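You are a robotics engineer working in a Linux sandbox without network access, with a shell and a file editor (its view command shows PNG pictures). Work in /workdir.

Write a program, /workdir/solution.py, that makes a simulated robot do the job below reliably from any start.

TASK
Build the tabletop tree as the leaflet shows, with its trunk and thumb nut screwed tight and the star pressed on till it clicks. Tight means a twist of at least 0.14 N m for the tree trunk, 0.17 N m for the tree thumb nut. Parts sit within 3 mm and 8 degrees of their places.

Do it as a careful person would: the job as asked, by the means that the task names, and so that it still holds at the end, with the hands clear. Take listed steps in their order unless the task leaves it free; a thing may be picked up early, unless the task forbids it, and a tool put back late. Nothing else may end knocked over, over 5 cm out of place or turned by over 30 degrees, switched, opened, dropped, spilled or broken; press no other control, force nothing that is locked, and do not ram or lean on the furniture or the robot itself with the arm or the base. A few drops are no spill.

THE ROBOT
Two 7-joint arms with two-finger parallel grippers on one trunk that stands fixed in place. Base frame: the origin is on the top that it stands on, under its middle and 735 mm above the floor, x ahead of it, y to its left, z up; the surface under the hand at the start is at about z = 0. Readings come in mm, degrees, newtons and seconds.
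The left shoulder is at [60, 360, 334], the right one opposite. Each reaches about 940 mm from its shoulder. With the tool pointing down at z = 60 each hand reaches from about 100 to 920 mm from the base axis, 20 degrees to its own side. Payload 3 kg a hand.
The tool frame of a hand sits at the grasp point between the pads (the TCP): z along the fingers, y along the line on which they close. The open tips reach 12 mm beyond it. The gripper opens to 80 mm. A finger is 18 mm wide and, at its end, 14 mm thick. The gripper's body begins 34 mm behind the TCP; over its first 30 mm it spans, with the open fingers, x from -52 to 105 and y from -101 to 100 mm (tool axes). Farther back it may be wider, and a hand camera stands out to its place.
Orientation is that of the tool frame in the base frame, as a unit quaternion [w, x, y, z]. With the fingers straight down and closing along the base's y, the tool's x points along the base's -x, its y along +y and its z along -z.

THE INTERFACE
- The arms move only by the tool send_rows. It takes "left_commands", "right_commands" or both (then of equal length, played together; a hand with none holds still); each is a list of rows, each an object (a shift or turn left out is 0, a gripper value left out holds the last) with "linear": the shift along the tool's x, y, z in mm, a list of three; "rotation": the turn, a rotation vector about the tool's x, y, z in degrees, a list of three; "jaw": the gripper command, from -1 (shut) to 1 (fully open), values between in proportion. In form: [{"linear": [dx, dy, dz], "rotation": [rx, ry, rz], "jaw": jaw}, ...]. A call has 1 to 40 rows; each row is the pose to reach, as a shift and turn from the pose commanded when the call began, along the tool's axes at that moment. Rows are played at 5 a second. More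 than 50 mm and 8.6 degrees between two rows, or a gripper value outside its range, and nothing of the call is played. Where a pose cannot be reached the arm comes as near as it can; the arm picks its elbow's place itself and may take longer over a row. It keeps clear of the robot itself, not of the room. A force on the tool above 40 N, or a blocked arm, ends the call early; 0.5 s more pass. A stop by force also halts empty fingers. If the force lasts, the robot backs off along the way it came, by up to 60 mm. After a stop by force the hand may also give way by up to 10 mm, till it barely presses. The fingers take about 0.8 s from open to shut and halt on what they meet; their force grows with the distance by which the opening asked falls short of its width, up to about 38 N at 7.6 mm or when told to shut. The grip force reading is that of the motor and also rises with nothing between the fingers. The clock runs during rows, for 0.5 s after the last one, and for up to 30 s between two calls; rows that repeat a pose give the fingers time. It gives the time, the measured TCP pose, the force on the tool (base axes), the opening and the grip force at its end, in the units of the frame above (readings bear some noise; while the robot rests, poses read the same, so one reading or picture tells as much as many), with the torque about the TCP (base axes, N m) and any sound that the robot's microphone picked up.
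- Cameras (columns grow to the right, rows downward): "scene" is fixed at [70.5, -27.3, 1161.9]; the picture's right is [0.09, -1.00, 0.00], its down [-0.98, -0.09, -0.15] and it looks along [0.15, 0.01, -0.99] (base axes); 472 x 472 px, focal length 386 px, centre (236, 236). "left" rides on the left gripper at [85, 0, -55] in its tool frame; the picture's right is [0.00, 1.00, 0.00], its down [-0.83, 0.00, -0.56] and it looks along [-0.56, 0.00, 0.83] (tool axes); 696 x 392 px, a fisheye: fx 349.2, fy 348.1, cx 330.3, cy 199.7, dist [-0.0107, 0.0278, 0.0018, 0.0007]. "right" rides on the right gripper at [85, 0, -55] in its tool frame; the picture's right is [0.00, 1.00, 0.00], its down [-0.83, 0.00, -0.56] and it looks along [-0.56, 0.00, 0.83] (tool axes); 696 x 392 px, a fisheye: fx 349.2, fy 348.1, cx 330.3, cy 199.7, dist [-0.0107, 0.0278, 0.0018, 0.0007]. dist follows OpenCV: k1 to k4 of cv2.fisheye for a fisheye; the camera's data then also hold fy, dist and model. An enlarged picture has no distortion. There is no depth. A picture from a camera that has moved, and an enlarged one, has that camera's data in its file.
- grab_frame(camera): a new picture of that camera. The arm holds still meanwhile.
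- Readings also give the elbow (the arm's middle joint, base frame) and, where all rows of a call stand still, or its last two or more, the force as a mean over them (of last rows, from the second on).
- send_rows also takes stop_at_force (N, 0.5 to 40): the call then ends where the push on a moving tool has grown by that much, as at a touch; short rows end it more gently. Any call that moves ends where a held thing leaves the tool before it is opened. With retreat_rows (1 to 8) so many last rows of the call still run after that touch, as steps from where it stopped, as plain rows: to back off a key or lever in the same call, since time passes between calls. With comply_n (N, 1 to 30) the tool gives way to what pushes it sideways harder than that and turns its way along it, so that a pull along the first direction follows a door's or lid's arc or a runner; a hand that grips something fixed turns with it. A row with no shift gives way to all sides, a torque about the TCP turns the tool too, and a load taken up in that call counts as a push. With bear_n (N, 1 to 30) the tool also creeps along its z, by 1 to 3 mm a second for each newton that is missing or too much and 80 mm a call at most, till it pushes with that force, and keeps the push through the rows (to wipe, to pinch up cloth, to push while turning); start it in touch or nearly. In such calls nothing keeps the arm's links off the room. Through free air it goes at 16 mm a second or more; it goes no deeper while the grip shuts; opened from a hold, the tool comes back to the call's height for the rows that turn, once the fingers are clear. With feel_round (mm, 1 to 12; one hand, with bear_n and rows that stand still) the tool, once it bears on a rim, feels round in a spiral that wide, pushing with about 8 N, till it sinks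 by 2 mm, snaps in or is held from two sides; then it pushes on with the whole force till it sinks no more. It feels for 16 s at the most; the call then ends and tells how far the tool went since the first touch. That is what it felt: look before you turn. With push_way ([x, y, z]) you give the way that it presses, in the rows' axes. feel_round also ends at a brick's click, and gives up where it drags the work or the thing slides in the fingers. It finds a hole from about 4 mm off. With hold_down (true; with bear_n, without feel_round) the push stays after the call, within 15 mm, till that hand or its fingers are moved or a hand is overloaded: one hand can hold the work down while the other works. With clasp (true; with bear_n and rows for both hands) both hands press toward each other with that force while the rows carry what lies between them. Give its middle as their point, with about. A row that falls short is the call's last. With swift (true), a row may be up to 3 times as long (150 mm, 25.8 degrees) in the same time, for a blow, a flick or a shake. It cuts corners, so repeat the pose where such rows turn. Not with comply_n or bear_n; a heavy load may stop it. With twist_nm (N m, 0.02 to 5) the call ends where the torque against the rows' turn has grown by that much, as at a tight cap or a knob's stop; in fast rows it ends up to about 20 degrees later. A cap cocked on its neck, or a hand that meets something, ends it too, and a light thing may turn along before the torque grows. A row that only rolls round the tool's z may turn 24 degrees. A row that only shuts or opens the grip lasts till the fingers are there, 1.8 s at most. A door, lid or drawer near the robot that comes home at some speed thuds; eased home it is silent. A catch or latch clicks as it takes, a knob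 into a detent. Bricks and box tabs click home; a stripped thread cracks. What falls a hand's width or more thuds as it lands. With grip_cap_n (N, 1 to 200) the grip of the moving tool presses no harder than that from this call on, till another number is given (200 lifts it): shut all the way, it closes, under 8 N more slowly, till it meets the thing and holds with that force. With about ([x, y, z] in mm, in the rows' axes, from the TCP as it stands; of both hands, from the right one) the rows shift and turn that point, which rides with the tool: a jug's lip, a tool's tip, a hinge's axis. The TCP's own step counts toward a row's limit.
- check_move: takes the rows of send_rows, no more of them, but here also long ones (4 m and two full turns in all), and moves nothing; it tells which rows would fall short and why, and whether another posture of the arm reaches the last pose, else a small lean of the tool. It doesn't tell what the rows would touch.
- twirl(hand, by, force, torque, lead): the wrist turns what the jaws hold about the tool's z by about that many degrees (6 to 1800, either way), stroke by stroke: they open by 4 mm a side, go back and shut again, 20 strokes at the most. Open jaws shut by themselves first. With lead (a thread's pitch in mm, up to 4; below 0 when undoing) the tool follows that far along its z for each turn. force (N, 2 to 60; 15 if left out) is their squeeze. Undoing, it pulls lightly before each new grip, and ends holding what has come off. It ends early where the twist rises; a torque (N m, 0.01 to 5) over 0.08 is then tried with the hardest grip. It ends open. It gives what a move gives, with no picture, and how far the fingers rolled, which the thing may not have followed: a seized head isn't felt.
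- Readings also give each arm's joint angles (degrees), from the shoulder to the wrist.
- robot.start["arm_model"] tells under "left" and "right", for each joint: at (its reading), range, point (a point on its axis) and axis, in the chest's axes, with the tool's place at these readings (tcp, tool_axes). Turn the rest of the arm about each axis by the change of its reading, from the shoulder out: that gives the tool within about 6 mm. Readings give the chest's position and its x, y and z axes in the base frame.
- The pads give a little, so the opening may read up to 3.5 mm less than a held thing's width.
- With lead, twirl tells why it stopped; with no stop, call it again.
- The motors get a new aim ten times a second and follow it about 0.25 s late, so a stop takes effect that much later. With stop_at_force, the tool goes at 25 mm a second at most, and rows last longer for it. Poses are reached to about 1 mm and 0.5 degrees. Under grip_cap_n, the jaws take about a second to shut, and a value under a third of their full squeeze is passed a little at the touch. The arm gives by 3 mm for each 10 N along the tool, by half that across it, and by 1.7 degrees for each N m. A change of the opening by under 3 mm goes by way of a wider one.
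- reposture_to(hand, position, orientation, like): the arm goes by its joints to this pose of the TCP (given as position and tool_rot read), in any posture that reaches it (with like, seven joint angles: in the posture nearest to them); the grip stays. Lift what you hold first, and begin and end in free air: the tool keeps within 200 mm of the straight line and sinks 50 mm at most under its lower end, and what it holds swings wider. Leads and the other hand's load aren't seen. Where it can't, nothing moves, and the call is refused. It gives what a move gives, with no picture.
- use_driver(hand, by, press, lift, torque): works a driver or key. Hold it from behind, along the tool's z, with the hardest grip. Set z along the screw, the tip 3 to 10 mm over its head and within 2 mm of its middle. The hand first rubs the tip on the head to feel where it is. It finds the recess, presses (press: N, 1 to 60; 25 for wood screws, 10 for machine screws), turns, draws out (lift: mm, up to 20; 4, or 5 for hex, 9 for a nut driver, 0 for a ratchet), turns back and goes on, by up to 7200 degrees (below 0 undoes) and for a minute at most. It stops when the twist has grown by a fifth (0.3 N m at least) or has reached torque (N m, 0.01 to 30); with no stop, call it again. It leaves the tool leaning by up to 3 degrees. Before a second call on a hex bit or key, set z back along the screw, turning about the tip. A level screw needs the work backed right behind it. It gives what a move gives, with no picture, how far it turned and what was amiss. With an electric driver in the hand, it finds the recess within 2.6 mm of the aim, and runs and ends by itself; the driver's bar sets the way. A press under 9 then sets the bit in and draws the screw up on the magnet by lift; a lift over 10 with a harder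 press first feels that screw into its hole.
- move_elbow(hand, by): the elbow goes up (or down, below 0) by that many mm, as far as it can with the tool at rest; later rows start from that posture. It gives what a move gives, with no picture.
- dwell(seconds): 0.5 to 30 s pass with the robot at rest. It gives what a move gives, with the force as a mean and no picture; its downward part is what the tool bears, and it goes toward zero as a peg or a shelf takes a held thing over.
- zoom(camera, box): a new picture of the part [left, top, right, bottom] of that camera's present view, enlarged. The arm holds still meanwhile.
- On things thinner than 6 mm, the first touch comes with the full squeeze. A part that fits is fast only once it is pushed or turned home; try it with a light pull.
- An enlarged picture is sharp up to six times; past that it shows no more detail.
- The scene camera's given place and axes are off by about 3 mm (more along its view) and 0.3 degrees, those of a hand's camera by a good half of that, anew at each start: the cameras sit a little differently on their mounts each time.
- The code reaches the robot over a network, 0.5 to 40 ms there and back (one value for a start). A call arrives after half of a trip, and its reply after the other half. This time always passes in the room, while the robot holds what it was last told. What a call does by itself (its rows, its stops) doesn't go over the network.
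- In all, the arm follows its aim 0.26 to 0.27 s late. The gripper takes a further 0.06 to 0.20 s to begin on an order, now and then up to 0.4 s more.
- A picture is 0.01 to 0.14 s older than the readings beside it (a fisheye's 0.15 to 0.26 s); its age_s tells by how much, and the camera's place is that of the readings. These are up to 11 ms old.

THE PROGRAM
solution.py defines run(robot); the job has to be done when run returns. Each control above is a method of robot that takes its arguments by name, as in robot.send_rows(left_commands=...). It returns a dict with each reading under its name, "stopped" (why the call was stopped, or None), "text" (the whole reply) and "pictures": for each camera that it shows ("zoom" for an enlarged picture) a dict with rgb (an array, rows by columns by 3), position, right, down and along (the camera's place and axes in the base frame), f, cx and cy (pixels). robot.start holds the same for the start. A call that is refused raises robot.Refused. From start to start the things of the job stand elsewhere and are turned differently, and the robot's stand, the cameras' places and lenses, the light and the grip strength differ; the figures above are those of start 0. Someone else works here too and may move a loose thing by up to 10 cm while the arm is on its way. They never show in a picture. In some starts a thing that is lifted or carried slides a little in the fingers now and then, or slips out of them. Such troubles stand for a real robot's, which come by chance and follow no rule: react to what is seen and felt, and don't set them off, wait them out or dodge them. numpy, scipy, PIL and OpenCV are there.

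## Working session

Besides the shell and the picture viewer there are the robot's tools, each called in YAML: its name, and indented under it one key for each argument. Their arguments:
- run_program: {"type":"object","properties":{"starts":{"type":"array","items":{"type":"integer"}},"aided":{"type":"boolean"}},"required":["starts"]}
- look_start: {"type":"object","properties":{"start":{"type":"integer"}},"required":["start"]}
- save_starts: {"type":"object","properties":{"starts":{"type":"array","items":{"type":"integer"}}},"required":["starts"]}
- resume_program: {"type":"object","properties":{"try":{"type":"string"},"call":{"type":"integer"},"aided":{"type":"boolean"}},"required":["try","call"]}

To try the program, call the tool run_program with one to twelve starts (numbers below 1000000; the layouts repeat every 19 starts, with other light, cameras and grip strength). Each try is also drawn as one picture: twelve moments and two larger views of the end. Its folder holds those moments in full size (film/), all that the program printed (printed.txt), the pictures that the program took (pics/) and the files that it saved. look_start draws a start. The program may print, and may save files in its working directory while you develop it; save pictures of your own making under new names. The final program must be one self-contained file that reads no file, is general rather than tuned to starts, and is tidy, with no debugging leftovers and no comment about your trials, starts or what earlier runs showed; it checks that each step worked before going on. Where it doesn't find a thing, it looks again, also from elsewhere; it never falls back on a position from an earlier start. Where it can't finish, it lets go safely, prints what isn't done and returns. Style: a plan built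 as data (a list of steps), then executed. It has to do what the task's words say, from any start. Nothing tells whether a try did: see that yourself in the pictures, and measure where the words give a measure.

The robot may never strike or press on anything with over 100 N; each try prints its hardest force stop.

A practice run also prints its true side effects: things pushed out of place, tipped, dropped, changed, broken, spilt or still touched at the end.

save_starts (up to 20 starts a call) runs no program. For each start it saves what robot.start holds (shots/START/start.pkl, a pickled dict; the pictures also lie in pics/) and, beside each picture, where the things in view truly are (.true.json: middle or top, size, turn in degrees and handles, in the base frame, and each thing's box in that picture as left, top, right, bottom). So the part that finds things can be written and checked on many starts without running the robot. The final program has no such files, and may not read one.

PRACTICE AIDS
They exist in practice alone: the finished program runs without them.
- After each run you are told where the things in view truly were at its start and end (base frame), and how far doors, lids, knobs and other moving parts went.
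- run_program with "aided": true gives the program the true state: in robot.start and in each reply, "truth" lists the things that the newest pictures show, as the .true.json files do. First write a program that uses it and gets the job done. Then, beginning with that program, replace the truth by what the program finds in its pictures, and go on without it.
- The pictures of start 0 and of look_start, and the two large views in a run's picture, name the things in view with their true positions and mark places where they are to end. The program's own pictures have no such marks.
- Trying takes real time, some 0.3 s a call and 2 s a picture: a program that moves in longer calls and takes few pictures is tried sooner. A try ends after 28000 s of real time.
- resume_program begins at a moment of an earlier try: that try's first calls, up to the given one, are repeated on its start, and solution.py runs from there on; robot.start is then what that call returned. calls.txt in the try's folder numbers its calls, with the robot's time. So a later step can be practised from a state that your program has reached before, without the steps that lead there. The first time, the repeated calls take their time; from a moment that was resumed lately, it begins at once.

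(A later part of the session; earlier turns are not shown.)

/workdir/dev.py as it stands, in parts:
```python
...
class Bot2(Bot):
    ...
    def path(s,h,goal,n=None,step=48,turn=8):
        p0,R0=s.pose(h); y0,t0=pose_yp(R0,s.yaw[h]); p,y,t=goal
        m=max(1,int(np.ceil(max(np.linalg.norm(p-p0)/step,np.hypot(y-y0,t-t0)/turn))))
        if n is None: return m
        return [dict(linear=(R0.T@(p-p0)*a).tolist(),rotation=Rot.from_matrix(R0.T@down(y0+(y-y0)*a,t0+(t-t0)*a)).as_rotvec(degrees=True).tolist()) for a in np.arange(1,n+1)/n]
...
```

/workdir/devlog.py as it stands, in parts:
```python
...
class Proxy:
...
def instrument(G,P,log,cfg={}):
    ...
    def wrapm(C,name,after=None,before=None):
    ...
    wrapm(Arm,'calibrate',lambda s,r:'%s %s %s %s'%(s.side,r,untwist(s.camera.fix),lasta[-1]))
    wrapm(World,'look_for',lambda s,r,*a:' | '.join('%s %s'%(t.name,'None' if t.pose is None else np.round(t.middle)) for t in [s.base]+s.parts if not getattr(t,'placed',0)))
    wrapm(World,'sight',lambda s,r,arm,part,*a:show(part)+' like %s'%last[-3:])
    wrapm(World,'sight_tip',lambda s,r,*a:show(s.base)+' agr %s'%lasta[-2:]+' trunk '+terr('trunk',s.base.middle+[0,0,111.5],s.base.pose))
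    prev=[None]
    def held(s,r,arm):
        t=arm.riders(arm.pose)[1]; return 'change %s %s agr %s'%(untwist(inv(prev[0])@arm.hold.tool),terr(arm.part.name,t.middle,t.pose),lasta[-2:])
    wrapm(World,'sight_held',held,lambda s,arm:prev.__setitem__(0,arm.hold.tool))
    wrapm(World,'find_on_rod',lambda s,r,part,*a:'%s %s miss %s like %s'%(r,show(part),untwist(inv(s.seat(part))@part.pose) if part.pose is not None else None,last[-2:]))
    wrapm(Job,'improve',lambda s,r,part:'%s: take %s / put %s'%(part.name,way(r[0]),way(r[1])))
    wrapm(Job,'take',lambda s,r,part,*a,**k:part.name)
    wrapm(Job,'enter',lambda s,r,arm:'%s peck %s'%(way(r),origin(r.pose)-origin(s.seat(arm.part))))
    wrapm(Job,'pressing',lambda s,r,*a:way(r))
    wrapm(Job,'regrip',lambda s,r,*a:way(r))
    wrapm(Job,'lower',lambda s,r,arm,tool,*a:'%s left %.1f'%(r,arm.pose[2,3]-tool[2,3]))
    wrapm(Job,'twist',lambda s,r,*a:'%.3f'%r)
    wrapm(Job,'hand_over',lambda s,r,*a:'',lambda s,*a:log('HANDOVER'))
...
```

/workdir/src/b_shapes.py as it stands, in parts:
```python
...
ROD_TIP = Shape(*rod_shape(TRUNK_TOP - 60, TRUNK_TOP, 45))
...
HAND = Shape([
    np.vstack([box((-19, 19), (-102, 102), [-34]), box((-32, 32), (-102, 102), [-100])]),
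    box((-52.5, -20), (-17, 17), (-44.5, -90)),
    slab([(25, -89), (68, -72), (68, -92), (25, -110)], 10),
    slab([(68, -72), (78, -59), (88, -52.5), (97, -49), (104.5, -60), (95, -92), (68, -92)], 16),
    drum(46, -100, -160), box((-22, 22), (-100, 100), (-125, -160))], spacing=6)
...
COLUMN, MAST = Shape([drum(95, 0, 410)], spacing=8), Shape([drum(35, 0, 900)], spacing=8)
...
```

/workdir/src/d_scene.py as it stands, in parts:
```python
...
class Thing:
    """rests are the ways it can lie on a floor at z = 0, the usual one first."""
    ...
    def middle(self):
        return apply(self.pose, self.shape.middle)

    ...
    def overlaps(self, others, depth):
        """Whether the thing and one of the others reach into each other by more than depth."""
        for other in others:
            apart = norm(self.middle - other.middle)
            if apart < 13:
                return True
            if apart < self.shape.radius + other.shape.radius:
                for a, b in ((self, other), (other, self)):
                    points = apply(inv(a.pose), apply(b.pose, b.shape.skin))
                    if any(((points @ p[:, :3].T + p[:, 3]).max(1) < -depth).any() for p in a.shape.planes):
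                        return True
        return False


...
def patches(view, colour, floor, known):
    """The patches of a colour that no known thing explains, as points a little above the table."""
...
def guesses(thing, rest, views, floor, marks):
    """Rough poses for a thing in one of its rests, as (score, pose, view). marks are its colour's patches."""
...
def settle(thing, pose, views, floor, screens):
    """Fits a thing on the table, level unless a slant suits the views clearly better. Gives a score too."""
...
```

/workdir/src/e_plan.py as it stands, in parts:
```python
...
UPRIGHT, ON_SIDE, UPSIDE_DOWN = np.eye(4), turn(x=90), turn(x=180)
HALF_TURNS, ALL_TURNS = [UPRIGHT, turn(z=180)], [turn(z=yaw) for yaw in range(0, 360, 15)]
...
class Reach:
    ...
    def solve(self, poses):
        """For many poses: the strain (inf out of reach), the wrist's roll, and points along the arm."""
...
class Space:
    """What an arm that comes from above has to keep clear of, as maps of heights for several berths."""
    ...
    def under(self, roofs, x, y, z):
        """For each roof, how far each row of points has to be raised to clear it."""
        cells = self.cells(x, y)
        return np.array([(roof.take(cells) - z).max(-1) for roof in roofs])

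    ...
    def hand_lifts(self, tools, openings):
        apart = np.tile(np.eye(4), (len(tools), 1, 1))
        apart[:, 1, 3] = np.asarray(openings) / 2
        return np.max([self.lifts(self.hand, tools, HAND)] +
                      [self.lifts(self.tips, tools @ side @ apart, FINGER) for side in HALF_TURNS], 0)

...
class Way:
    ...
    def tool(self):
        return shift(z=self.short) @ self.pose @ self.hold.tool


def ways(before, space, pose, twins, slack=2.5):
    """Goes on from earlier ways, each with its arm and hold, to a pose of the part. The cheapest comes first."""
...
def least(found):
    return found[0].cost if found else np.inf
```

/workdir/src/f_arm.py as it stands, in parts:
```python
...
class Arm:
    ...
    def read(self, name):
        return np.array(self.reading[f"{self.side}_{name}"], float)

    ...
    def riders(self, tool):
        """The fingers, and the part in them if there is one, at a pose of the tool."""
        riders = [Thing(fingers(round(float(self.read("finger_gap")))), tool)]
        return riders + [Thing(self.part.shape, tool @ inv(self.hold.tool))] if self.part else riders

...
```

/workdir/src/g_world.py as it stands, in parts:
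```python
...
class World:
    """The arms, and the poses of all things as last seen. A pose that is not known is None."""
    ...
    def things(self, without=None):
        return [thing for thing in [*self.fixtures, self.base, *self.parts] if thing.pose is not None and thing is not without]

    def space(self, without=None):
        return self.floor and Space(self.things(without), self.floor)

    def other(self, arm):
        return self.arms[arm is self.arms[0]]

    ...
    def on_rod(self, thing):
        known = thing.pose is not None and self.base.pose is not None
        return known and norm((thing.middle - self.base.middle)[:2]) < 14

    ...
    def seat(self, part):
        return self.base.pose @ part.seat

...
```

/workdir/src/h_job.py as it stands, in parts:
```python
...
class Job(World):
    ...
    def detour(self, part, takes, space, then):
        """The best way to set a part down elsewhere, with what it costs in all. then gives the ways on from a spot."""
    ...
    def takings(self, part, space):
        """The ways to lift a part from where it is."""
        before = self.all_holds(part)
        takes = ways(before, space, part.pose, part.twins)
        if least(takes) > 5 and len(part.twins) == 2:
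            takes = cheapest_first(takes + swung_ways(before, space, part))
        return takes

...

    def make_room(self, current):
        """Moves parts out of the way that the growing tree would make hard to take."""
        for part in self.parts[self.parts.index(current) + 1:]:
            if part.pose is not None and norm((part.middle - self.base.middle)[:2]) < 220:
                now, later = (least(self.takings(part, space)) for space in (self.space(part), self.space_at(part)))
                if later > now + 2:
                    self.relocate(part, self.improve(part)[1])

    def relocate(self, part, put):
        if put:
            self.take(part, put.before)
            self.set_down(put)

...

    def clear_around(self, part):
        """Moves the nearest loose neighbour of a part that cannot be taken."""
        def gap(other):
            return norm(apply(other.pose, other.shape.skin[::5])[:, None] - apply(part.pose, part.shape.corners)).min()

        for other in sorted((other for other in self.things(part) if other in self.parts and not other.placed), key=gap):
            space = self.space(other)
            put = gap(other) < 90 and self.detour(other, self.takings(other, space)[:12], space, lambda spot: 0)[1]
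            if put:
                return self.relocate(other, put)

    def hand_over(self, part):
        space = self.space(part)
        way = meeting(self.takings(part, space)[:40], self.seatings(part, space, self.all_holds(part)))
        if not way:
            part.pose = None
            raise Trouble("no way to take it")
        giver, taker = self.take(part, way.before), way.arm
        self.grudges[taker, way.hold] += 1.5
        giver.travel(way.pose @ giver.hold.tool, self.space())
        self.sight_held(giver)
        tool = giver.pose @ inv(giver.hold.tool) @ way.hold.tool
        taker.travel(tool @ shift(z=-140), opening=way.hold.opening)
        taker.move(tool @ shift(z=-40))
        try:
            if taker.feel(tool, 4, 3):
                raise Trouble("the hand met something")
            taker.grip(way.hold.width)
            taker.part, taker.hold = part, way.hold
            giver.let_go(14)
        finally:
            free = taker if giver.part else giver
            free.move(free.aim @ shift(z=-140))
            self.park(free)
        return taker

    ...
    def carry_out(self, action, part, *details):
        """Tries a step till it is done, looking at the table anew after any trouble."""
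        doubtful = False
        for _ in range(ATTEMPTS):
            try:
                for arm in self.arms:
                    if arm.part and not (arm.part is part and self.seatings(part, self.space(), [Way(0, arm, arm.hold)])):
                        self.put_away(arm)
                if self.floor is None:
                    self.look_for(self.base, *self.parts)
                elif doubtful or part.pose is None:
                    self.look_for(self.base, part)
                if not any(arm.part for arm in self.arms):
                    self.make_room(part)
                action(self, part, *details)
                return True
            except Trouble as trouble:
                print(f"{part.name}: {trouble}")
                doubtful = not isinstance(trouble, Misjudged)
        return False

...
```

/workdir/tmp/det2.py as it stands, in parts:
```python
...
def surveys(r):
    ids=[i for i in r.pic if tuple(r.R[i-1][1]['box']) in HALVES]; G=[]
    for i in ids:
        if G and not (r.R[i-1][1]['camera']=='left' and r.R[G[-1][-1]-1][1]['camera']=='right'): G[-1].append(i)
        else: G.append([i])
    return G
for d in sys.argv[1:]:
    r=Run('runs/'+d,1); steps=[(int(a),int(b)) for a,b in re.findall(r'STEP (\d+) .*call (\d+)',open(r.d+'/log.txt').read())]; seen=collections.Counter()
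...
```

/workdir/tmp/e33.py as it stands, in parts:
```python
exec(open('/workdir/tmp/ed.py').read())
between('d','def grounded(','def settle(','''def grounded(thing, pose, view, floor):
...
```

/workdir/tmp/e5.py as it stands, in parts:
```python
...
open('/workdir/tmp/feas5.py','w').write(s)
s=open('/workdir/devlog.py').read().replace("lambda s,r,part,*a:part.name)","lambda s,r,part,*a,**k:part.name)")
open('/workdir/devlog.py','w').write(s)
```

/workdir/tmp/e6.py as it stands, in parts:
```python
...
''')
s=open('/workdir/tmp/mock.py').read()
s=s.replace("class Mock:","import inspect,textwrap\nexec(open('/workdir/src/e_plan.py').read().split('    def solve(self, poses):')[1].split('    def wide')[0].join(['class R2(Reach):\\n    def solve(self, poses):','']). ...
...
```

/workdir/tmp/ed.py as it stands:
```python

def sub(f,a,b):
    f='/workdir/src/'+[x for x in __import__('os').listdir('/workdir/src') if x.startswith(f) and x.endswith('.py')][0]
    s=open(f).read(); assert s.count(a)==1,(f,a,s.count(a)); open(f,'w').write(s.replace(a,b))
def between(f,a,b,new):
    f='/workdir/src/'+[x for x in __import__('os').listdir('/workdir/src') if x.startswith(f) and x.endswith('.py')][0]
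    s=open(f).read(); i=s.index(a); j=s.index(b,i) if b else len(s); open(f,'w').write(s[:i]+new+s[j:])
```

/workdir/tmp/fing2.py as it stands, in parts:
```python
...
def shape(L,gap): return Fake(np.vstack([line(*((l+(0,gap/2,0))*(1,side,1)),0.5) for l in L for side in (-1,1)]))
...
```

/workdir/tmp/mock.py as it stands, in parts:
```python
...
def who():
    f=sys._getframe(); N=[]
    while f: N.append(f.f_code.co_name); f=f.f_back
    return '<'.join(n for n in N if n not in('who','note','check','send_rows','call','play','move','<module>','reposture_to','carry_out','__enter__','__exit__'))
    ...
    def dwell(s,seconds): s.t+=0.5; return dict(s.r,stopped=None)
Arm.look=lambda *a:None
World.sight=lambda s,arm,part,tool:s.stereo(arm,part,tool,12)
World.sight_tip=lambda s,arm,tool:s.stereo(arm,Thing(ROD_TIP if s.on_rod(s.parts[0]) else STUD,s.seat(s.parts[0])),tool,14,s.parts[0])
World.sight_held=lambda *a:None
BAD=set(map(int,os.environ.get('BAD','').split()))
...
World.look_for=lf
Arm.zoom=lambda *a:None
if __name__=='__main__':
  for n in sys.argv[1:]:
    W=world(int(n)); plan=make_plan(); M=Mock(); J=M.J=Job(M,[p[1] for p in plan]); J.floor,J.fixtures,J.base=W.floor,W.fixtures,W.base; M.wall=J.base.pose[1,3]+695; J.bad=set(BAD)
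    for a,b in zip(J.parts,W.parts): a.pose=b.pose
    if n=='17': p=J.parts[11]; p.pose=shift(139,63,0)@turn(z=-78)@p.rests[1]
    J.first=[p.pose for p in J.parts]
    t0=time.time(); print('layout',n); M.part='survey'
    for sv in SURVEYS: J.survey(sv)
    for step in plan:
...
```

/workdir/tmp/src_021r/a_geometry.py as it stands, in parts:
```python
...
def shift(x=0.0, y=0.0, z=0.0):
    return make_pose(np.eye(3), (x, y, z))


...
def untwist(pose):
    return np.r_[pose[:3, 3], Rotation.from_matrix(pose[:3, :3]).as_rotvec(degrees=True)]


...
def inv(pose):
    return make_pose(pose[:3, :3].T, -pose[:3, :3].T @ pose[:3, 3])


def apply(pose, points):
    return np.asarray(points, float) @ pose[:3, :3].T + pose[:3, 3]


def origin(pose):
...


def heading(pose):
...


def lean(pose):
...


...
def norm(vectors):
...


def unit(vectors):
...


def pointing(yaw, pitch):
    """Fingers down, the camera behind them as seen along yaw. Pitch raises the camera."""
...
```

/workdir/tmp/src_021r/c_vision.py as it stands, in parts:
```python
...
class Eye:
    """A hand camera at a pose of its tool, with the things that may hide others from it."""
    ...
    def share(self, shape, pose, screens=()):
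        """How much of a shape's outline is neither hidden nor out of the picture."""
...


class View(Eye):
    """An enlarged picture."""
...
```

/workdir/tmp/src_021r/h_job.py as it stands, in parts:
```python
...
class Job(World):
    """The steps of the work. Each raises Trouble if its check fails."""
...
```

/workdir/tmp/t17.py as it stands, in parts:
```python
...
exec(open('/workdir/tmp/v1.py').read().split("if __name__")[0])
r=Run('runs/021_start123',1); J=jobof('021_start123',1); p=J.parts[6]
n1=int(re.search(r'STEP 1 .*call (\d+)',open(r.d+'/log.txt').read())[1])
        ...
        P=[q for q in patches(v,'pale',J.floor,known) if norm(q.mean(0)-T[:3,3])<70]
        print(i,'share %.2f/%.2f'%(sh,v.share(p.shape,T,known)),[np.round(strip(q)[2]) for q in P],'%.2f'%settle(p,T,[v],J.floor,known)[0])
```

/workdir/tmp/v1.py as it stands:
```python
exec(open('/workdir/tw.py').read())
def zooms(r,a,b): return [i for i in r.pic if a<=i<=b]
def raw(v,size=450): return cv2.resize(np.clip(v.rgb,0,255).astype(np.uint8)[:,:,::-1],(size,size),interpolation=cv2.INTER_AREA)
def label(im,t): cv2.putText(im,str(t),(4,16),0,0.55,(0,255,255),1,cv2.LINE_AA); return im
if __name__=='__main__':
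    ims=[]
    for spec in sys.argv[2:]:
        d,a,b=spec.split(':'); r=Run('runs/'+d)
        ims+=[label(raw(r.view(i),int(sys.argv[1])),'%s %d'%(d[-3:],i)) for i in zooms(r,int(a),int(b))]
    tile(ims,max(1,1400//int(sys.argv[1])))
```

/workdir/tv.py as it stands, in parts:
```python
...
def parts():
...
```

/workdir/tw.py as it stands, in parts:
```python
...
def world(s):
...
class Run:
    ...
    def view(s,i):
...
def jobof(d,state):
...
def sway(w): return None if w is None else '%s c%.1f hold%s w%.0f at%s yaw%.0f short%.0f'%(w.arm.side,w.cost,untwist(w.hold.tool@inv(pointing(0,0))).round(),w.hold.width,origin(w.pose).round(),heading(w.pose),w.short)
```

View /workdir/tmp/m.png

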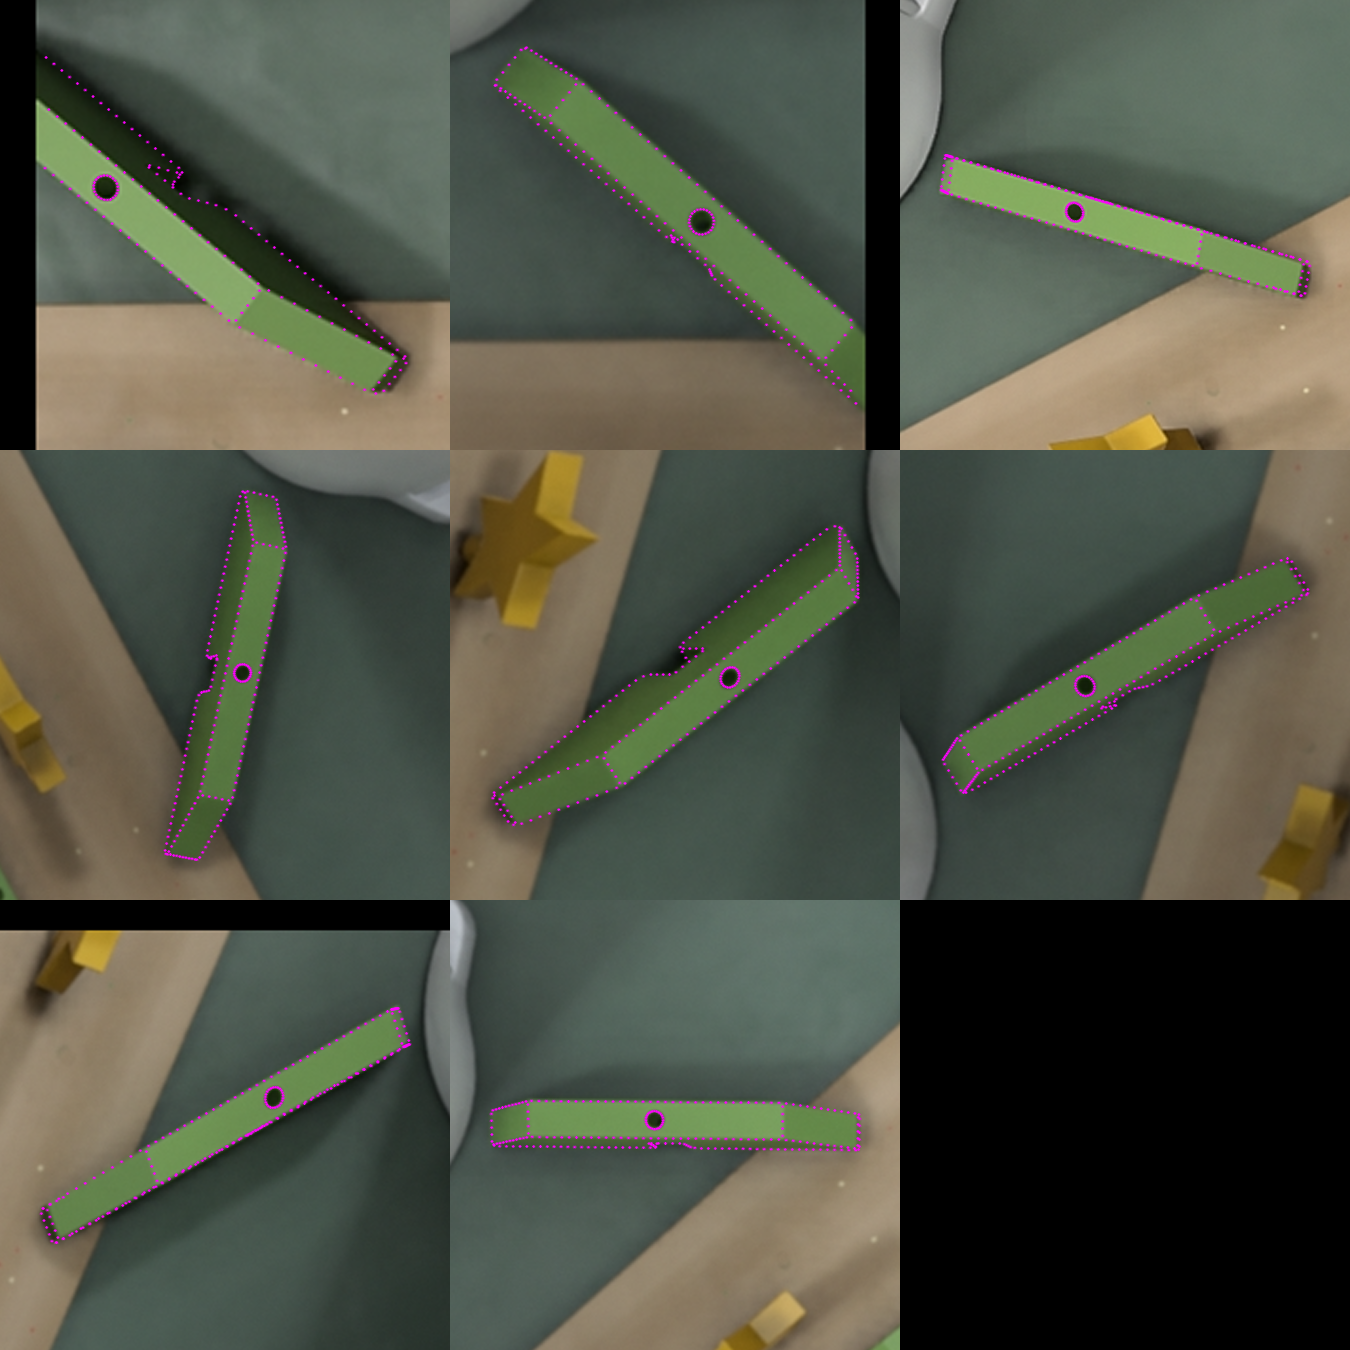

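```bash
cd /workdir; cat > tmp/t18.py <<'EOF'
import sys; sys.path.insert(0,'/workdir')
exec(open('/workdir/tmp/det2.py').read().split("for d in sys")[0])
d='021_start123'; r=Run('runs/'+d,1); J=jobof(d,1); G=surveys(r); ims=[]
p=J.parts[5+1]; print(p.name)
for q in J.parts: q.pose=None
for g in G[:3]:
    V=[r.view(i) for i in g]
    marks=[(v,pa) for v in V for pa in patches(v,'pale',J.floor,J.things())]
    for rest in p.rests:
        R=sorted(guesses(p,rest,V,J.floor,marks),key=lambda x:-x[0])
        for s,pose,v in R[:4]:
            sc,q=settle(p,pose,[v],J.floor,J.things())
            print(g[V.index(v)],'%.2f'%s,apply(pose,p.shape.middle),'%.0f %.0f'%(lean(pose),heading(pose)),'-> %.2f'%sc,apply(q,p.shape.middle),'%.0f'%lean(q),'share %.2f'%v.share(p.shape,q,J.things()),Thing(p.shape,q).overlaps(J.things(),3))
    print()
EOF
python3 tmp/t18.py
```

```text
long pale bough

35 0.75 [ 181.7 -256.8   18.8] 10 49 -> 0.82 [ 177.8 -262.1   13. ] 0 share 0.88 True
63 0.70 [ 181.8 -258.6   19. ] 5 47 -> 0.80 [ 181.9 -259.2   19.5] 6 share 0.91 True
58 0.69 [ 180.8 -259.9   19. ] 5 48 -> 0.81 [ 181.  -260.4   18.4] 5 share 0.91 True
52 0.52 [ 389.4 -358.    22. ] 0 26 -> 0.69 [ 389.9 -357.5   22. ] 0 share 0.93 False
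35 0.44 [ 191.5 -255.6   12.9] 90 -131 -> 0.46 [ 188.8 -258.5    7. ] 90 share 0.97 False
63 0.39 [ 177.6 -258.2   13. ] 90 -131 -> 0.40 [ 176.  -257.1    7. ] 90 share 0.91 True
52 0.35 [ 392.4 -356.5   16. ] 90 26 -> 0.44 [ 393.8 -355.4   17.5] 83 share 0.95 False
58 0.34 [ 180.8 -259.6   12.9] 90 -126 -> 0.35 [ 178.9 -258.8    7. ] 90 share 0.92 True
35 0.68 [ 195.2 -241.8   18.8] 170 49 -> 0.72 [ 194.8 -242.5   20.4] 172 share 1.00 False
63 0.40 [ 191.5 -245.9   18.8] 170 47 -> 0.45 [ 193.4 -246.2   21.3] 171 share 1.00 False
58 0.38 [ 181.4 -260.3   18.8] 170 54 -> 0.48 [ 179.7 -259.8   13.6] 176 share 0.91 True
52 0.36 [ 389.4 -358.    22. ] 180 26 -> 0.57 [ 389.3 -357.7   22. ] 180 share 0.92 False

96 0.78 [ 180.7 -258.9   18.8] 10 48 -> 0.81 [ 180.1 -260.3   19.1] 6 share 0.90 True
86 0.75 [ 179.1 -259.    19. ] 5 49 -> 0.79 [ 179.5 -259.7   18.8] 5 share 0.90 True
92 0.73 [ 180.4 -260.5   18.8] 10 49 -> 0.80 [ 177.  -264.9   14.4] 2 share 0.87 True
86 0.55 [ 390.7 -356.9   22. ] 0 26 -> 0.67 [ 390.4 -356.6   22. ] 0 share 0.91 False
92 0.49 [ 185.6 -264.2   12.9] 90 49 -> 0.46 [ 181.8 -268.9    7. ] 90 share 0.86 True
86 0.42 [ 174.5 -253.1   12.9] 90 -133 -> 0.38 [ 179.  -248.9   23.6] 84 share 0.95 True
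96 0.41 [ 172.4 -258.1   12.9] 90 -132 -> 0.45 [ 172.2 -259.     7. ] 90 share 0.89 True
86 0.35 [ 375.7 -346.4   16. ] 90 -156 -> 0.40 [ 374.8 -347.7   16. ] 90 share 1.00 False
92 0.69 [ 189.4 -250.    18.8] 170 49 -> 0.72 [ 189.2 -250.3   21.8] 170 share 0.96 False
86 0.58 [ 187.3 -250.8   18.8] 170 47 -> 0.53 [ 188.3 -249.8   21.1] 171 share 0.97 True
96 0.54 [ 183.7 -255.8   18.8] 170 46 -> 0.50 [ 183.5 -256.    15.5] 175 share 0.93 True
86 0.39 [ 383.2 -359.9   22. ] 180 26 -> 0.59 [ 382.4 -360.5   22. ] 180 share 0.89 False
```

```bash
cd /workdir; cat > tmp/t19.py <<'EOF'
import sys; sys.path.insert(0,'/workdir')
exec(open('/workdir/tw.py').read())
J=jobof('021_start20',4); b=J.parts[4]
def show():
    S=J.space(b)
    print([sway(w) for w in J.takings(b,S)[:3]])
    for arm in J.arms:
      for h in b.holds:
        T=b.pose@np.array(ALL_TURNS)@h.tool
        st=[arm.reach.solve(shift(z=r)@T) for r in (0,80,200)]
        L=S.hand_lifts(T,[38]*24)[0]; A=S.under(S.arm,*st[0][2].transpose(2,0,1))[0]
        ok=np.isfinite(st[0][0]); o=[(int(heading(b.pose)+15*i)%360,*[int(min(99,s[0][i])) for s in st],round(float(L[i]),1),int(A[i])) for i in np.nonzero(ok)[0] if L[i]<60 and A[i]<100][:7]
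        if o: print(arm.side,untwist(h.tool@inv(pointing(0,0))).round(),o)
show(); J.parts[9].pose=None; show()
EOF
python3 tmp/t19.py
```

```text
[]
left [ 5.  0. 16.  0. 48.  0.] [(30, 0, 0, 0, 27.1, -59), (45, 1, 0, 0, 26.9, -59)]
left [ 6.  0. 16.  0. 58.  0.] [(30, 1, 0, 0, 39.3, -32)]
left [ -2.   0.  17.   0. -42.   0.] [(225, 0, 0, 0, 31.2, -72)]
left [ -6.   0.  10.   0. -50.   0.] [(225, 1, 0, 0, 54.0, -48)]
left [ -2.   0.   9.   0. -50.   0.] [(225, 1, 0, 0, 47.2, -47)]
right [ 5.  0. 16.  0. 48.  0.] [(45, 1, 99, 99, 26.9, -59), (60, 1, 99, 1, 25.7, -69), (75, 0, 99, 1, 41.3, -74)]
right [ 6.  0. 16.  0. 58.  0.] [(30, 0, 1, 1, 39.3, -32), (45, 0, 0, 0, 39.3, -25), (60, 0, 0, 0, 38.2, -44)]
right [ -6.   0.  10.   0. -50.   0.] [(225, 1, 99, 99, 54.0, -48), (240, 0, 99, 1, 36.8, -58), (255, 0, 1, 1, 59.0, -63)]
right [ -6.   0.  10.   0. -60.   0.] [(240, 0, 0, 0, 54.9, -33)]
right [ -2.   0.   9.   0. -50.   0.] [(225, 1, 99, 99, 47.2, -47), (240, 0, 99, 1, 38.2, -57), (255, 0, 2, 1, 55.2, -62)]
right [ -2.   0.   8.   0. -60.   0.] [(240, 0, 0, 0, 56.3, -31)]
['left c5.8 hold[ 5.  0. 16.  0. 48.  0.] w24 at[  78. -228.   -0.] yaw30 short1']
left [ 5.  0. 16.  0. 48.  0.] [(30, 0, 0, 0, 0.7, -65), (45, 1, 0, 0, 3.2, -65)]
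left [ 6.  0. 16.  0. 58.  0.] [(30, 1, 0, 0, 25.9, -32)]
left [ -2.   0.  17.   0. -42.   0.] [(225, 0, 0, 0, 31.2, -79)]
left [ -6.   0.  10.   0. -50.   0.] [(210, 0, 0, 0, 45.8, -54), (225, 1, 0, 0, 54.0, -54)]
left [ -2.   0.   9.   0. -50.   0.] [(225, 1, 0, 0, 47.2, -53)]
right [ 5.  0. 16.  0. 48.  0.] [(45, 1, 99, 99, 3.2, -65), (60, 1, 99, 1, -0.6, -69), (75, 0, 99, 1, 41.3, -74)]
right [ 6.  0. 16.  0. 58.  0.] [(30, 0, 1, 1, 25.9, -32), (45, 0, 0, 0, 20.4, -25), (60, 0, 0, 0, 9.4, -44)]
right [ -6.   0.  10.   0. -50.   0.] [(210, 1, 99, 99, 45.8, -54), (225, 1, 99, 99, 54.0, -54), (240, 0, 99, 1, 36.8, -58), (255, 0, 1, 1, 59.0, -63)]
right [ -6.   0.  10.   0. -60.   0.] [(240, 0, 0, 0, 54.9, -33)]
right [ -2.   0.   9.   0. -50.   0.] [(225, 1, 99, 99, 47.2, -53), (240, 0, 99, 1, 38.2, -57), (255, 0, 2, 1, 55.2, -62)]
right [ -2.   0.   8.   0. -60.   0.] [(240, 0, 0, 0, 56.3, -31)]
```

```bash
cd /workdir; cat > tmp/e34.py <<'EOF'
exec(open('/workdir/tmp/ed.py').read())
sub('d','''        for other in others:
            apart = norm(self.middle - other.middle)''','''        for other in (other for other in others if other.shape not in (COLUMN, MAST)):
            apart = norm(self.middle - other.middle)''')
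sub('d','''"""Whether the thing and one of the others reach into each other by more than depth."""''','''"""Whether the thing and one of the others, the robot aside, reach into each other by more than depth."""''')
s=open('/workdir/devlog.py').read()
s=s.replace("    wrapm(World,'find_on_rod'","""    wrapm(World,'watch',lambda s,r,arm:'%d skew %s agr %s'%(len(r),None if s.other(arm).skew is None else origin(s.other(arm).skew),lasta[-1:]))
    wrapm(Job,'sunk',lambda s,r,*a:str(r))
    wrapm(Job,'clear_around',lambda s,r,*a:'')
    wrapm(World,'find_tree',lambda s,r,*a:show(s.base))
    wrapm(World,'find_on_rod'""")
open('/workdir/devlog.py','w').write(s)
s=open('/workdir/tmp/mock.py').read()
s=s.replace("World.sight_held=lambda *a:None","""_sh=World.sight_held
def fake(arm,*a):
    return View(dict(rgb=np.zeros((696,696,3),np.uint8)+90,f=600,cx=348,cy=348),arm.camera,arm.pose,arm.riders(arm.pose))
def sh(s,arm):
    if not arm.part.lopsided or not os.environ.get('WATCH'): return
    w=s.other(arm); tip=Thing(ROD_TIP,s.seat(s.parts[0])); grip,held=arm.riders(arm.pose)
    eye=Eye(w.camera,w.pose,[grip,Thing(HAND,arm.pose)]+w.riders(w.pose))
    balls=arm.reach.solve(arm.pose[None])[2][0]; e=origin(eye.pose)
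    gap=lambda p:norm(np.cross(balls-e,unit(p-e))).min()
    print('    %s %s pitch %.0f tip %.2f (%.0f) held %.2f (%.0f) dist %.0f side %.0f'%(who()[:12],arm.part.name,untwist(arm.hold.tool@inv(pointing(0,0)))[4],eye.share(tip.shape,tip.pose,[held]),gap(origin(tip.pose)+(0,0,190)),eye.share(held.shape,held.pose),gap(held.middle),norm(e-held.middle),np.degrees(np.arcsin(abs(unit(e-held.middle)@held.pose[:3,0])))))
    if os.environ['WATCH']=='2': w.skew=np.eye(4); _sh(s,arm)
World.sight_held=sh""").replace("Arm.look=lambda *a:None","Arm.look=lambda *a:fake(*a) if os.environ.get('WATCH') else None")
open('/workdir/tmp/mock.py','w').write(s)
EOF
python3 tmp/e34.py; WATCH=2 python3 tmp/mock.py 1 > tmp/m0.txt 2>&1 & WATCH=1 python3 tmp/mock.py 13 > tmp/m1.txt 2>&1; wait; cat tmp/m0.txt tmp/m1.txt
```

```text
layout 1
    sh<enter<thr longest dark bough pitch -10 tip 0.99 (163) held 0.78 (178) dist 671 side 36
    sh<sunk<ente longest dark bough pitch -10 tip 0.20 (192) held 0.84 (184) dist 683 side 39
    sh<enter<thr longest pale bough pitch -30 tip 0.99 (117) held 0.74 (173) dist 647 side 8
    sh<sunk<ente longest pale bough pitch -30 tip 0.46 (184) held 0.74 (183) dist 693 side 10
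    sh<enter<thr long dark bough pitch -10 tip 0.99 (180) held 0.85 (180) dist 702 side 34
    sh<sunk<ente long dark bough pitch -10 tip 0.20 (192) held 0.87 (184) dist 683 side 39
    sh<enter<thr long pale bough pitch -30 tip 0.99 (111) held 0.77 (162) dist 584 side 9
    sh<sunk<ente long pale bough pitch -30 tip 0.41 (176) held 0.81 (175) dist 626 side 12
bead: no way to take it
   look_for
bead: no way to take it
   look_for
bead: no way to take it
   look_for
bead: no way to take it
FAILED bead
    sh<enter<thr short dark bough pitch 15 tip 0.00 (50) held 0.00 (26) dist 626 side 30
    sh<sunk<ente short dark bough pitch 15 tip 0.00 (51) held 0.04 (47) dist 615 side 30
    sh<enter<thr short pale bough pitch -30 tip 0.99 (111) held 0.85 (162) dist 584 side 9
    sh<sunk<ente short pale bough pitch -30 tip 0.41 (176) held 0.85 (175) dist 626 side 12
    sh<enter<thr shortest dark bough pitch -20 tip 0.99 (188) held 0.81 (172) dist 723 side 37
    sh<sunk<ente shortest dark bough pitch -20 tip 0.20 (181) held 0.81 (173) dist 683 side 39
    sh<enter<thr shortest pale bough pitch 15 tip 0.99 (164) held 0.59 (114) dist 649 side 8
    sh<sunk<ente shortest pale bough pitch 15 tip 0.00 (98) held 0.42 (98) dist 626 side 12
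  sim 1190 calls 505 swings 120 cpu 93
   {'limit': 9, '-sink': 0, '-bow': -107, '-air': -4, '-hit': 0, 'wall': 148, 'arms': 213, '-miss': 0}
layout 13
    sh<enter<thr longest dark bough pitch -10 tip 0.99 (141) held 0.76 (162) dist 613 side 27
    sh<sunk<ente longest dark bough pitch -10 tip 0.30 (178) held 0.80 (172) dist 627 side 30
    sh<enter<thr longest pale bough pitch -20 tip 0.99 (187) held 0.79 (171) dist 686 side 12
    sh<sunk<ente longest pale bough pitch -20 tip 0.36 (170) held 0.80 (170) dist 638 side 16
    sh<enter<thr long dark bough pitch -30 tip 0.99 (191) held 0.88 (202) dist 717 side 33
    sh<sunk<ente long dark bough pitch -30 tip 0.31 (213) held 0.91 (204) dist 694 side 38
    sh<enter<thr long pale bough pitch -30 tip 0.99 (125) held 0.81 (178) dist 656 side 12
    sh<sunk<ente long pale bough pitch -30 tip 0.46 (189) held 0.82 (188) dist 704 side 14
    sh<enter<thr short dark bough pitch 15 tip 0.00 (38) held 0.00 (36) dist 631 side 29
    sh<sunk<ente short dark bough pitch 15 tip 0.00 (64) held 0.10 (59) dist 627 side 30
    sh<enter<thr short pale bough pitch 30 tip 0.97 (107) held 0.72 (130) dist 697 side 15
    sh<sunk<ente short pale bough pitch 30 tip 0.46 (137) held 0.72 (137) dist 704 side 14
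    sh<enter<thr shortest dark bough pitch -20 tip 0.99 (187) held 0.82 (166) dist 678 side 27
    sh<sunk<ente shortest dark bough pitch -20 tip 0.30 (172) held 0.82 (166) dist 627 side 30
    sh<enter<thr shortest pale bough pitch -30 tip 0.99 (177) held 0.81 (176) dist 676 side 18
    sh<sunk<ente shortest pale bough pitch -30 tip 0.46 (175) held 0.80 (174) dist 704 side 14
  sim 1140 calls 474 swings 120 cpu 58
   {'limit': 5, '-sink': -3, '-bow': -113, '-air': -9, '-hit': 0, 'wall': 149, 'arms': 213, '-miss': -9}
     limit (5, 'glide<travel<stereo<inspect<thread short pale bough j4')
     -miss (-9, 'glide<travel<stereo<<lambda><take<fetch<bring<thread shortest dark bough')
```

```bash
cd /workdir; cat > tmp/t20.py <<'EOF'
import sys; sys.path.insert(0,'/workdir')
exec(open('/workdir/tw.py').read())
J=world(1)
for p in J.parts: print(p.name,p.middle.round(),round(heading(p.pose)))
b=min([p for p in J.parts if p.name=='bead'],key=lambda p:p.middle[0])
def show():
    S=J.space(b)
    print([sway(w) for w in J.takings(b,S)[:3]])
    for arm in J.arms:
      for h in b.holds:
        T=b.pose@np.array(ALL_TURNS)@h.tool
        st=[arm.reach.solve(shift(z=r)@T) for r in (0,80,200)]
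        L=S.hand_lifts(T,[38]*24)[0]; A=S.under(S.arm,*st[0][2].transpose(2,0,1))[0]
        ok=np.isfinite(st[0][0]); o=[(int(heading(b.pose)+15*i)%360,*[int(min(99,s[0][i])) for s in st],round(float(L[i]),1),int(A[i])) for i in np.nonzero(ok)[0] if L[i]<30 and A[i]<100][:7]
        if o: print(arm.side,untwist(h.tool@inv(pointing(0,0))).round(),o)
show()
for p in J.parts:
    if p is not b: p.pose=None
show()
EOF
python3 tmp/t20.py; python3 - <<'EOF'
import json,glob
for s in range(19):
    T={}
    for c in ('scene','left','right'):
        for t in json.load(open(f'/workdir/shots/{s}/pics/000_{c}.true.json'))['things']: T[(t['name'],tuple(t['centre']))]=t
    print(s,[(n.replace('tree ','').replace(' bough',''),[int(v) for v in c]) for n,c in T if c[0]<200])
EOF
```

```text
trunk [ 490. -190.  108.] -90
collar [249. -42.  19.] -109
longest dark bough [403. 159.  22.] 147
longest pale bough [ 415. -254.   22.] 98
bead [ 178. -133.   16.] 49
long dark bough [218. 240.  22.] -142
long pale bough [ 248. -407.   22.] -93
bead [  78. -228.    7.] -130
short dark bough [362.  47.  22.] -7
short pale bough [ 131. -183.   19.] 176
bead [ 297. -296.   16.] 40
shortest dark bough [495. -74.  22.] 66
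shortest pale bough [ 354. -246.   22.] 73
thumb nut [143.  64.   5.] -135
star [ 220. -240.   45.] -90
[]
left [ 5.  0. 16.  0. 48.  0.] [(35, 0, 0, 0, 27.0, -60), (50, 1, 0, 0, 27.0, 50)]
right [ 5.  0. 16.  0. 48.  0.] [(50, 1, 99, 99, 27.0, -60), (65, 1, 99, 1, 25.5, -65), (80, 0, 99, 1, 11.9, -65)]
right [ 6.  0. 16.  0. 58.  0.] [(80, 0, 0, 0, 22.2, -40)]
['left c2.8 hold[ 5.  0. 16.  0. 48.  0.] w24 at[  78. -228.    0.] yaw35 short0']
left [ 5.  0. 16.  0. 48.  0.] [(35, 0, 0, 0, -0.6, -65), (50, 1, 0, 0, -0.6, 50)]
left [ 6.  0. 16.  0. 58.  0.] [(35, 1, 1, 0, 9.3, -40)]
left [ -2.   0.  17.   0. -42.   0.] [(215, 0, 0, 0, 16.0, -88)]
right [ 5.  0. 16.  0. 48.  0.] [(50, 1, 99, 99, -0.6, -65), (65, 1, 99, 1, -0.6, -65), (80, 0, 99, 1, 5.9, -65)]
right [ 6.  0. 16.  0. 58.  0.] [(35, 0, 1, 1, 9.3, -40), (50, 0, 0, 0, 9.3, -40), (65, 0, 0, 0, 9.3, -40), (80, 0, 0, 0, 18.3, -40)]
0 [('wooden bead', [128, 81, 7]), ('wooden bead', [189, -135, 16]), ('thumb nut', [188, 79, 14])]
1 [('wooden bead', [178, -133, 16]), ('wooden bead', [78, -228, 7]), ('short pale', [131, -183, 19]), ('thumb nut', [143, 64, 5])]
2 [('wooden bead', [130, 106, 7])]
3 [('long pale', [195, -227, 21])]
4 [('long dark', [181, 48, 22])]
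5 [('short pale', [134, -23, 19]), ('wooden bead', [181, 150, 16])]
6 [('wooden bead', [161, -54, 16])]
7 []
8 [('short pale', [199, -148, 20])]
9 [('long pale', [181, -260, 19])]
10 []
11 []
12 [('short pale', [193, -55, 19])]
13 [('wooden bead', [163, -214, 7])]
14 [('wooden bead', [189, -76, 16]), ('long dark', [170, 85, 22]), ('long pale', [165, -230, 21]), ('wooden bead', [126, 177, 7]), ('thumb nut', [190, 285, 14])]
15 [('long dark', [154, 113, 13])]
16 [('thumb nut', [155, -215, 5])]
17 [('wooden bead', [162, -100, 16]), ('shortest dark', [139, 63, 10])]
18 [('wooden bead', [122, 17, 7]), ('wooden bead', [97, -114, 7]), ('shortest dark', [178, -132, 22])]
```

```bash
cd /workdir; cat > tmp/e35.py <<'EOF'
exec(open('/workdir/tmp/ed.py').read())
between('h','    def clear_around(','    def hand_over(','''    def clear_around(self, part):
        """Moves away a loose neighbour that keeps the hand from a part."""
        loose = [other for other in self.things(part) if other in self.parts and not other.placed]
        fixed = [thing for thing in self.things(part) if thing not in loose]
        for way, other in itertools.product(self.takings(part, Space(fixed, self.floor))[:1], loose):
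            if not ways([way], Space([*fixed, other], self.floor), way.pose, [UPRIGHT]):
                space = self.space(other)
                put = self.detour(other, self.takings(other, space)[:12], space, lambda spot: 0)[1]
                if put:
                    return self.relocate(other, put)

''')
sub('h','''    def make_room(self, current):''','''    def choose(self, part):
        """Lets another part of the same shape stand in for one that is hard to take as yet."""
        alike = [other for other in self.parts if other.shape is part.shape and other.pose is not None]
        alike = [other for other in alike if not self.on_rod(other)]
        if len(alike) > 1 and part in alike:
            best = min(alike, key=lambda other: max(5, least(self.takings(other, self.space(other)))))
            part.pose, best.pose = best.pose, part.pose

    def make_room(self, current):''')
sub('h','''                    self.make_room(part)
''','''                    self.choose(part)
                    self.make_room(part)
''')
s=open('/workdir/tmp/mock.py').read()
s=s.replace("Arm.zoom=lambda *a:None","""Arm.zoom=lambda *a:None
for nm in ('clear_around','relocate','hand_over'):
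    def w(f,nm):
        def g(s,part,*a):
            if not a or a[0]: print('   ',nm,part.name,part.middle.round(),a and origin(a[0].pose).round())
            return f(s,part,*a)
        return g
    setattr(Job,nm,w(getattr(Job,nm),nm))
if os.environ.get('NOCHOOSE'): Job.choose=lambda *a:None""")
open('/workdir/tmp/mock.py','w').write(s)
EOF
python3 tmp/e35.py; NOCHOOSE=1 python3 tmp/mock.py 1 15 > tmp/m0.txt 2>&1 & python3 tmp/mock.py 1 14 > tmp/m1.txt 2>&1; wait; cat tmp/m0.txt tmp/m1.txt;  python3 tmp/det2.py 021_start123
```

```text
layout 1
    relocate short dark bough [362.  47.  22.] [475. 280.   9.]
    relocate shortest dark bough [495. -74.  22.] [335. 315.   9.]
    relocate long pale bough [ 248. -407.   22.] [405. 140.   9.]
    clear_around bead [  78. -228.    7.] ()
    relocate short pale bough [ 131. -183.   19.] [405. 140.   9.]
    clear_around bead [  78. -228.    7.] ()
    relocate star [ 220. -240.   45.] [ 160. -105.   17.]
  sim 1281 calls 546 swings 125 cpu 73
   {'limit': 9, '-sink': -1, '-bow': -107, '-air': -4, '-hit': 0, 'wall': 150, 'arms': 213, '-miss': 0}
layout 15
    relocate bead [526. -85.  16.] [615. 350.   9.]
    relocate long dark bough [154. 113.  13.] [335. 140.   9.]
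    relocate short pale bough [ 271. -352.   22.] [475. 140.   9.]
  sim 1284 calls 540 swings 142 cpu 68
   {'limit': -128, '-sink': -1, '-bow': -97, '-air': -18, '-hit': 0, 'wall': 146, 'arms': 196, '-miss': -13}
     limit (-128, 'glide<travel<stereo<inspect<thread bead j7')
     -air (-18, 'swing<travel<stereo<<lambda><take<relocate<g<fetch<bring<thread long dark bough')
     -miss (-13, 'glide<travel<stereo<inspect<thread bead')
layout 1
    relocate short dark bough [362.  47.  22.] [475. 280.   9.]
    relocate shortest dark bough [495. -74.  22.] [335. 315.   9.]
    relocate long pale bough [ 248. -407.   22.] [405. 140.   9.]
    relocate short pale bough [ 131. -183.   19.] [405. 140.   9.]
    clear_around bead [  78. -228.    7.] ()
    relocate star [ 220. -240.   45.] [405. 140.  17.]
  sim 1279 calls 546 swings 125 cpu 71
   {'limit': 9, '-sink': 0, '-bow': -107, '-air': -6, '-hit': 0, 'wall': 150, 'arms': 210, '-miss': 0}
layout 14
    relocate long dark bough [170.  85.  22.] [ 335. -280.    9.]
    relocate long pale bough [ 165. -230.   21.] [ 335. -280.    9.]
    relocate bead [496. -46.  16.] [ 440. -140.    9.]
    relocate thumb nut [190. 285.  14.] [ 510. -210.    9.]
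  sim 1272 calls 542 swings 130 cpu 69
   {'limit': 9, '-sink': -1, '-bow': -103, '-air': -2, '-hit': 0, 'wall': 219, 'arms': 213, '-miss': 0}
start123 0 9 8 8s ['MISS long pale bough [([181.0, -260.0, 19.0], 6)]']
start123 0 35 12 40s ['MISS longest dark bough [([216.0, -20.0, 22.0], 0)]', 'long pale bough e7 tilt 0/6']
start123 0 69 12 10s ['MISS short pale bough [([564.0, -438.0, 22.0], 0)]']
start123 6 463 8 4s ['MISS long pale bough [([180.0, -260.0, 19.0], 6)]']
```

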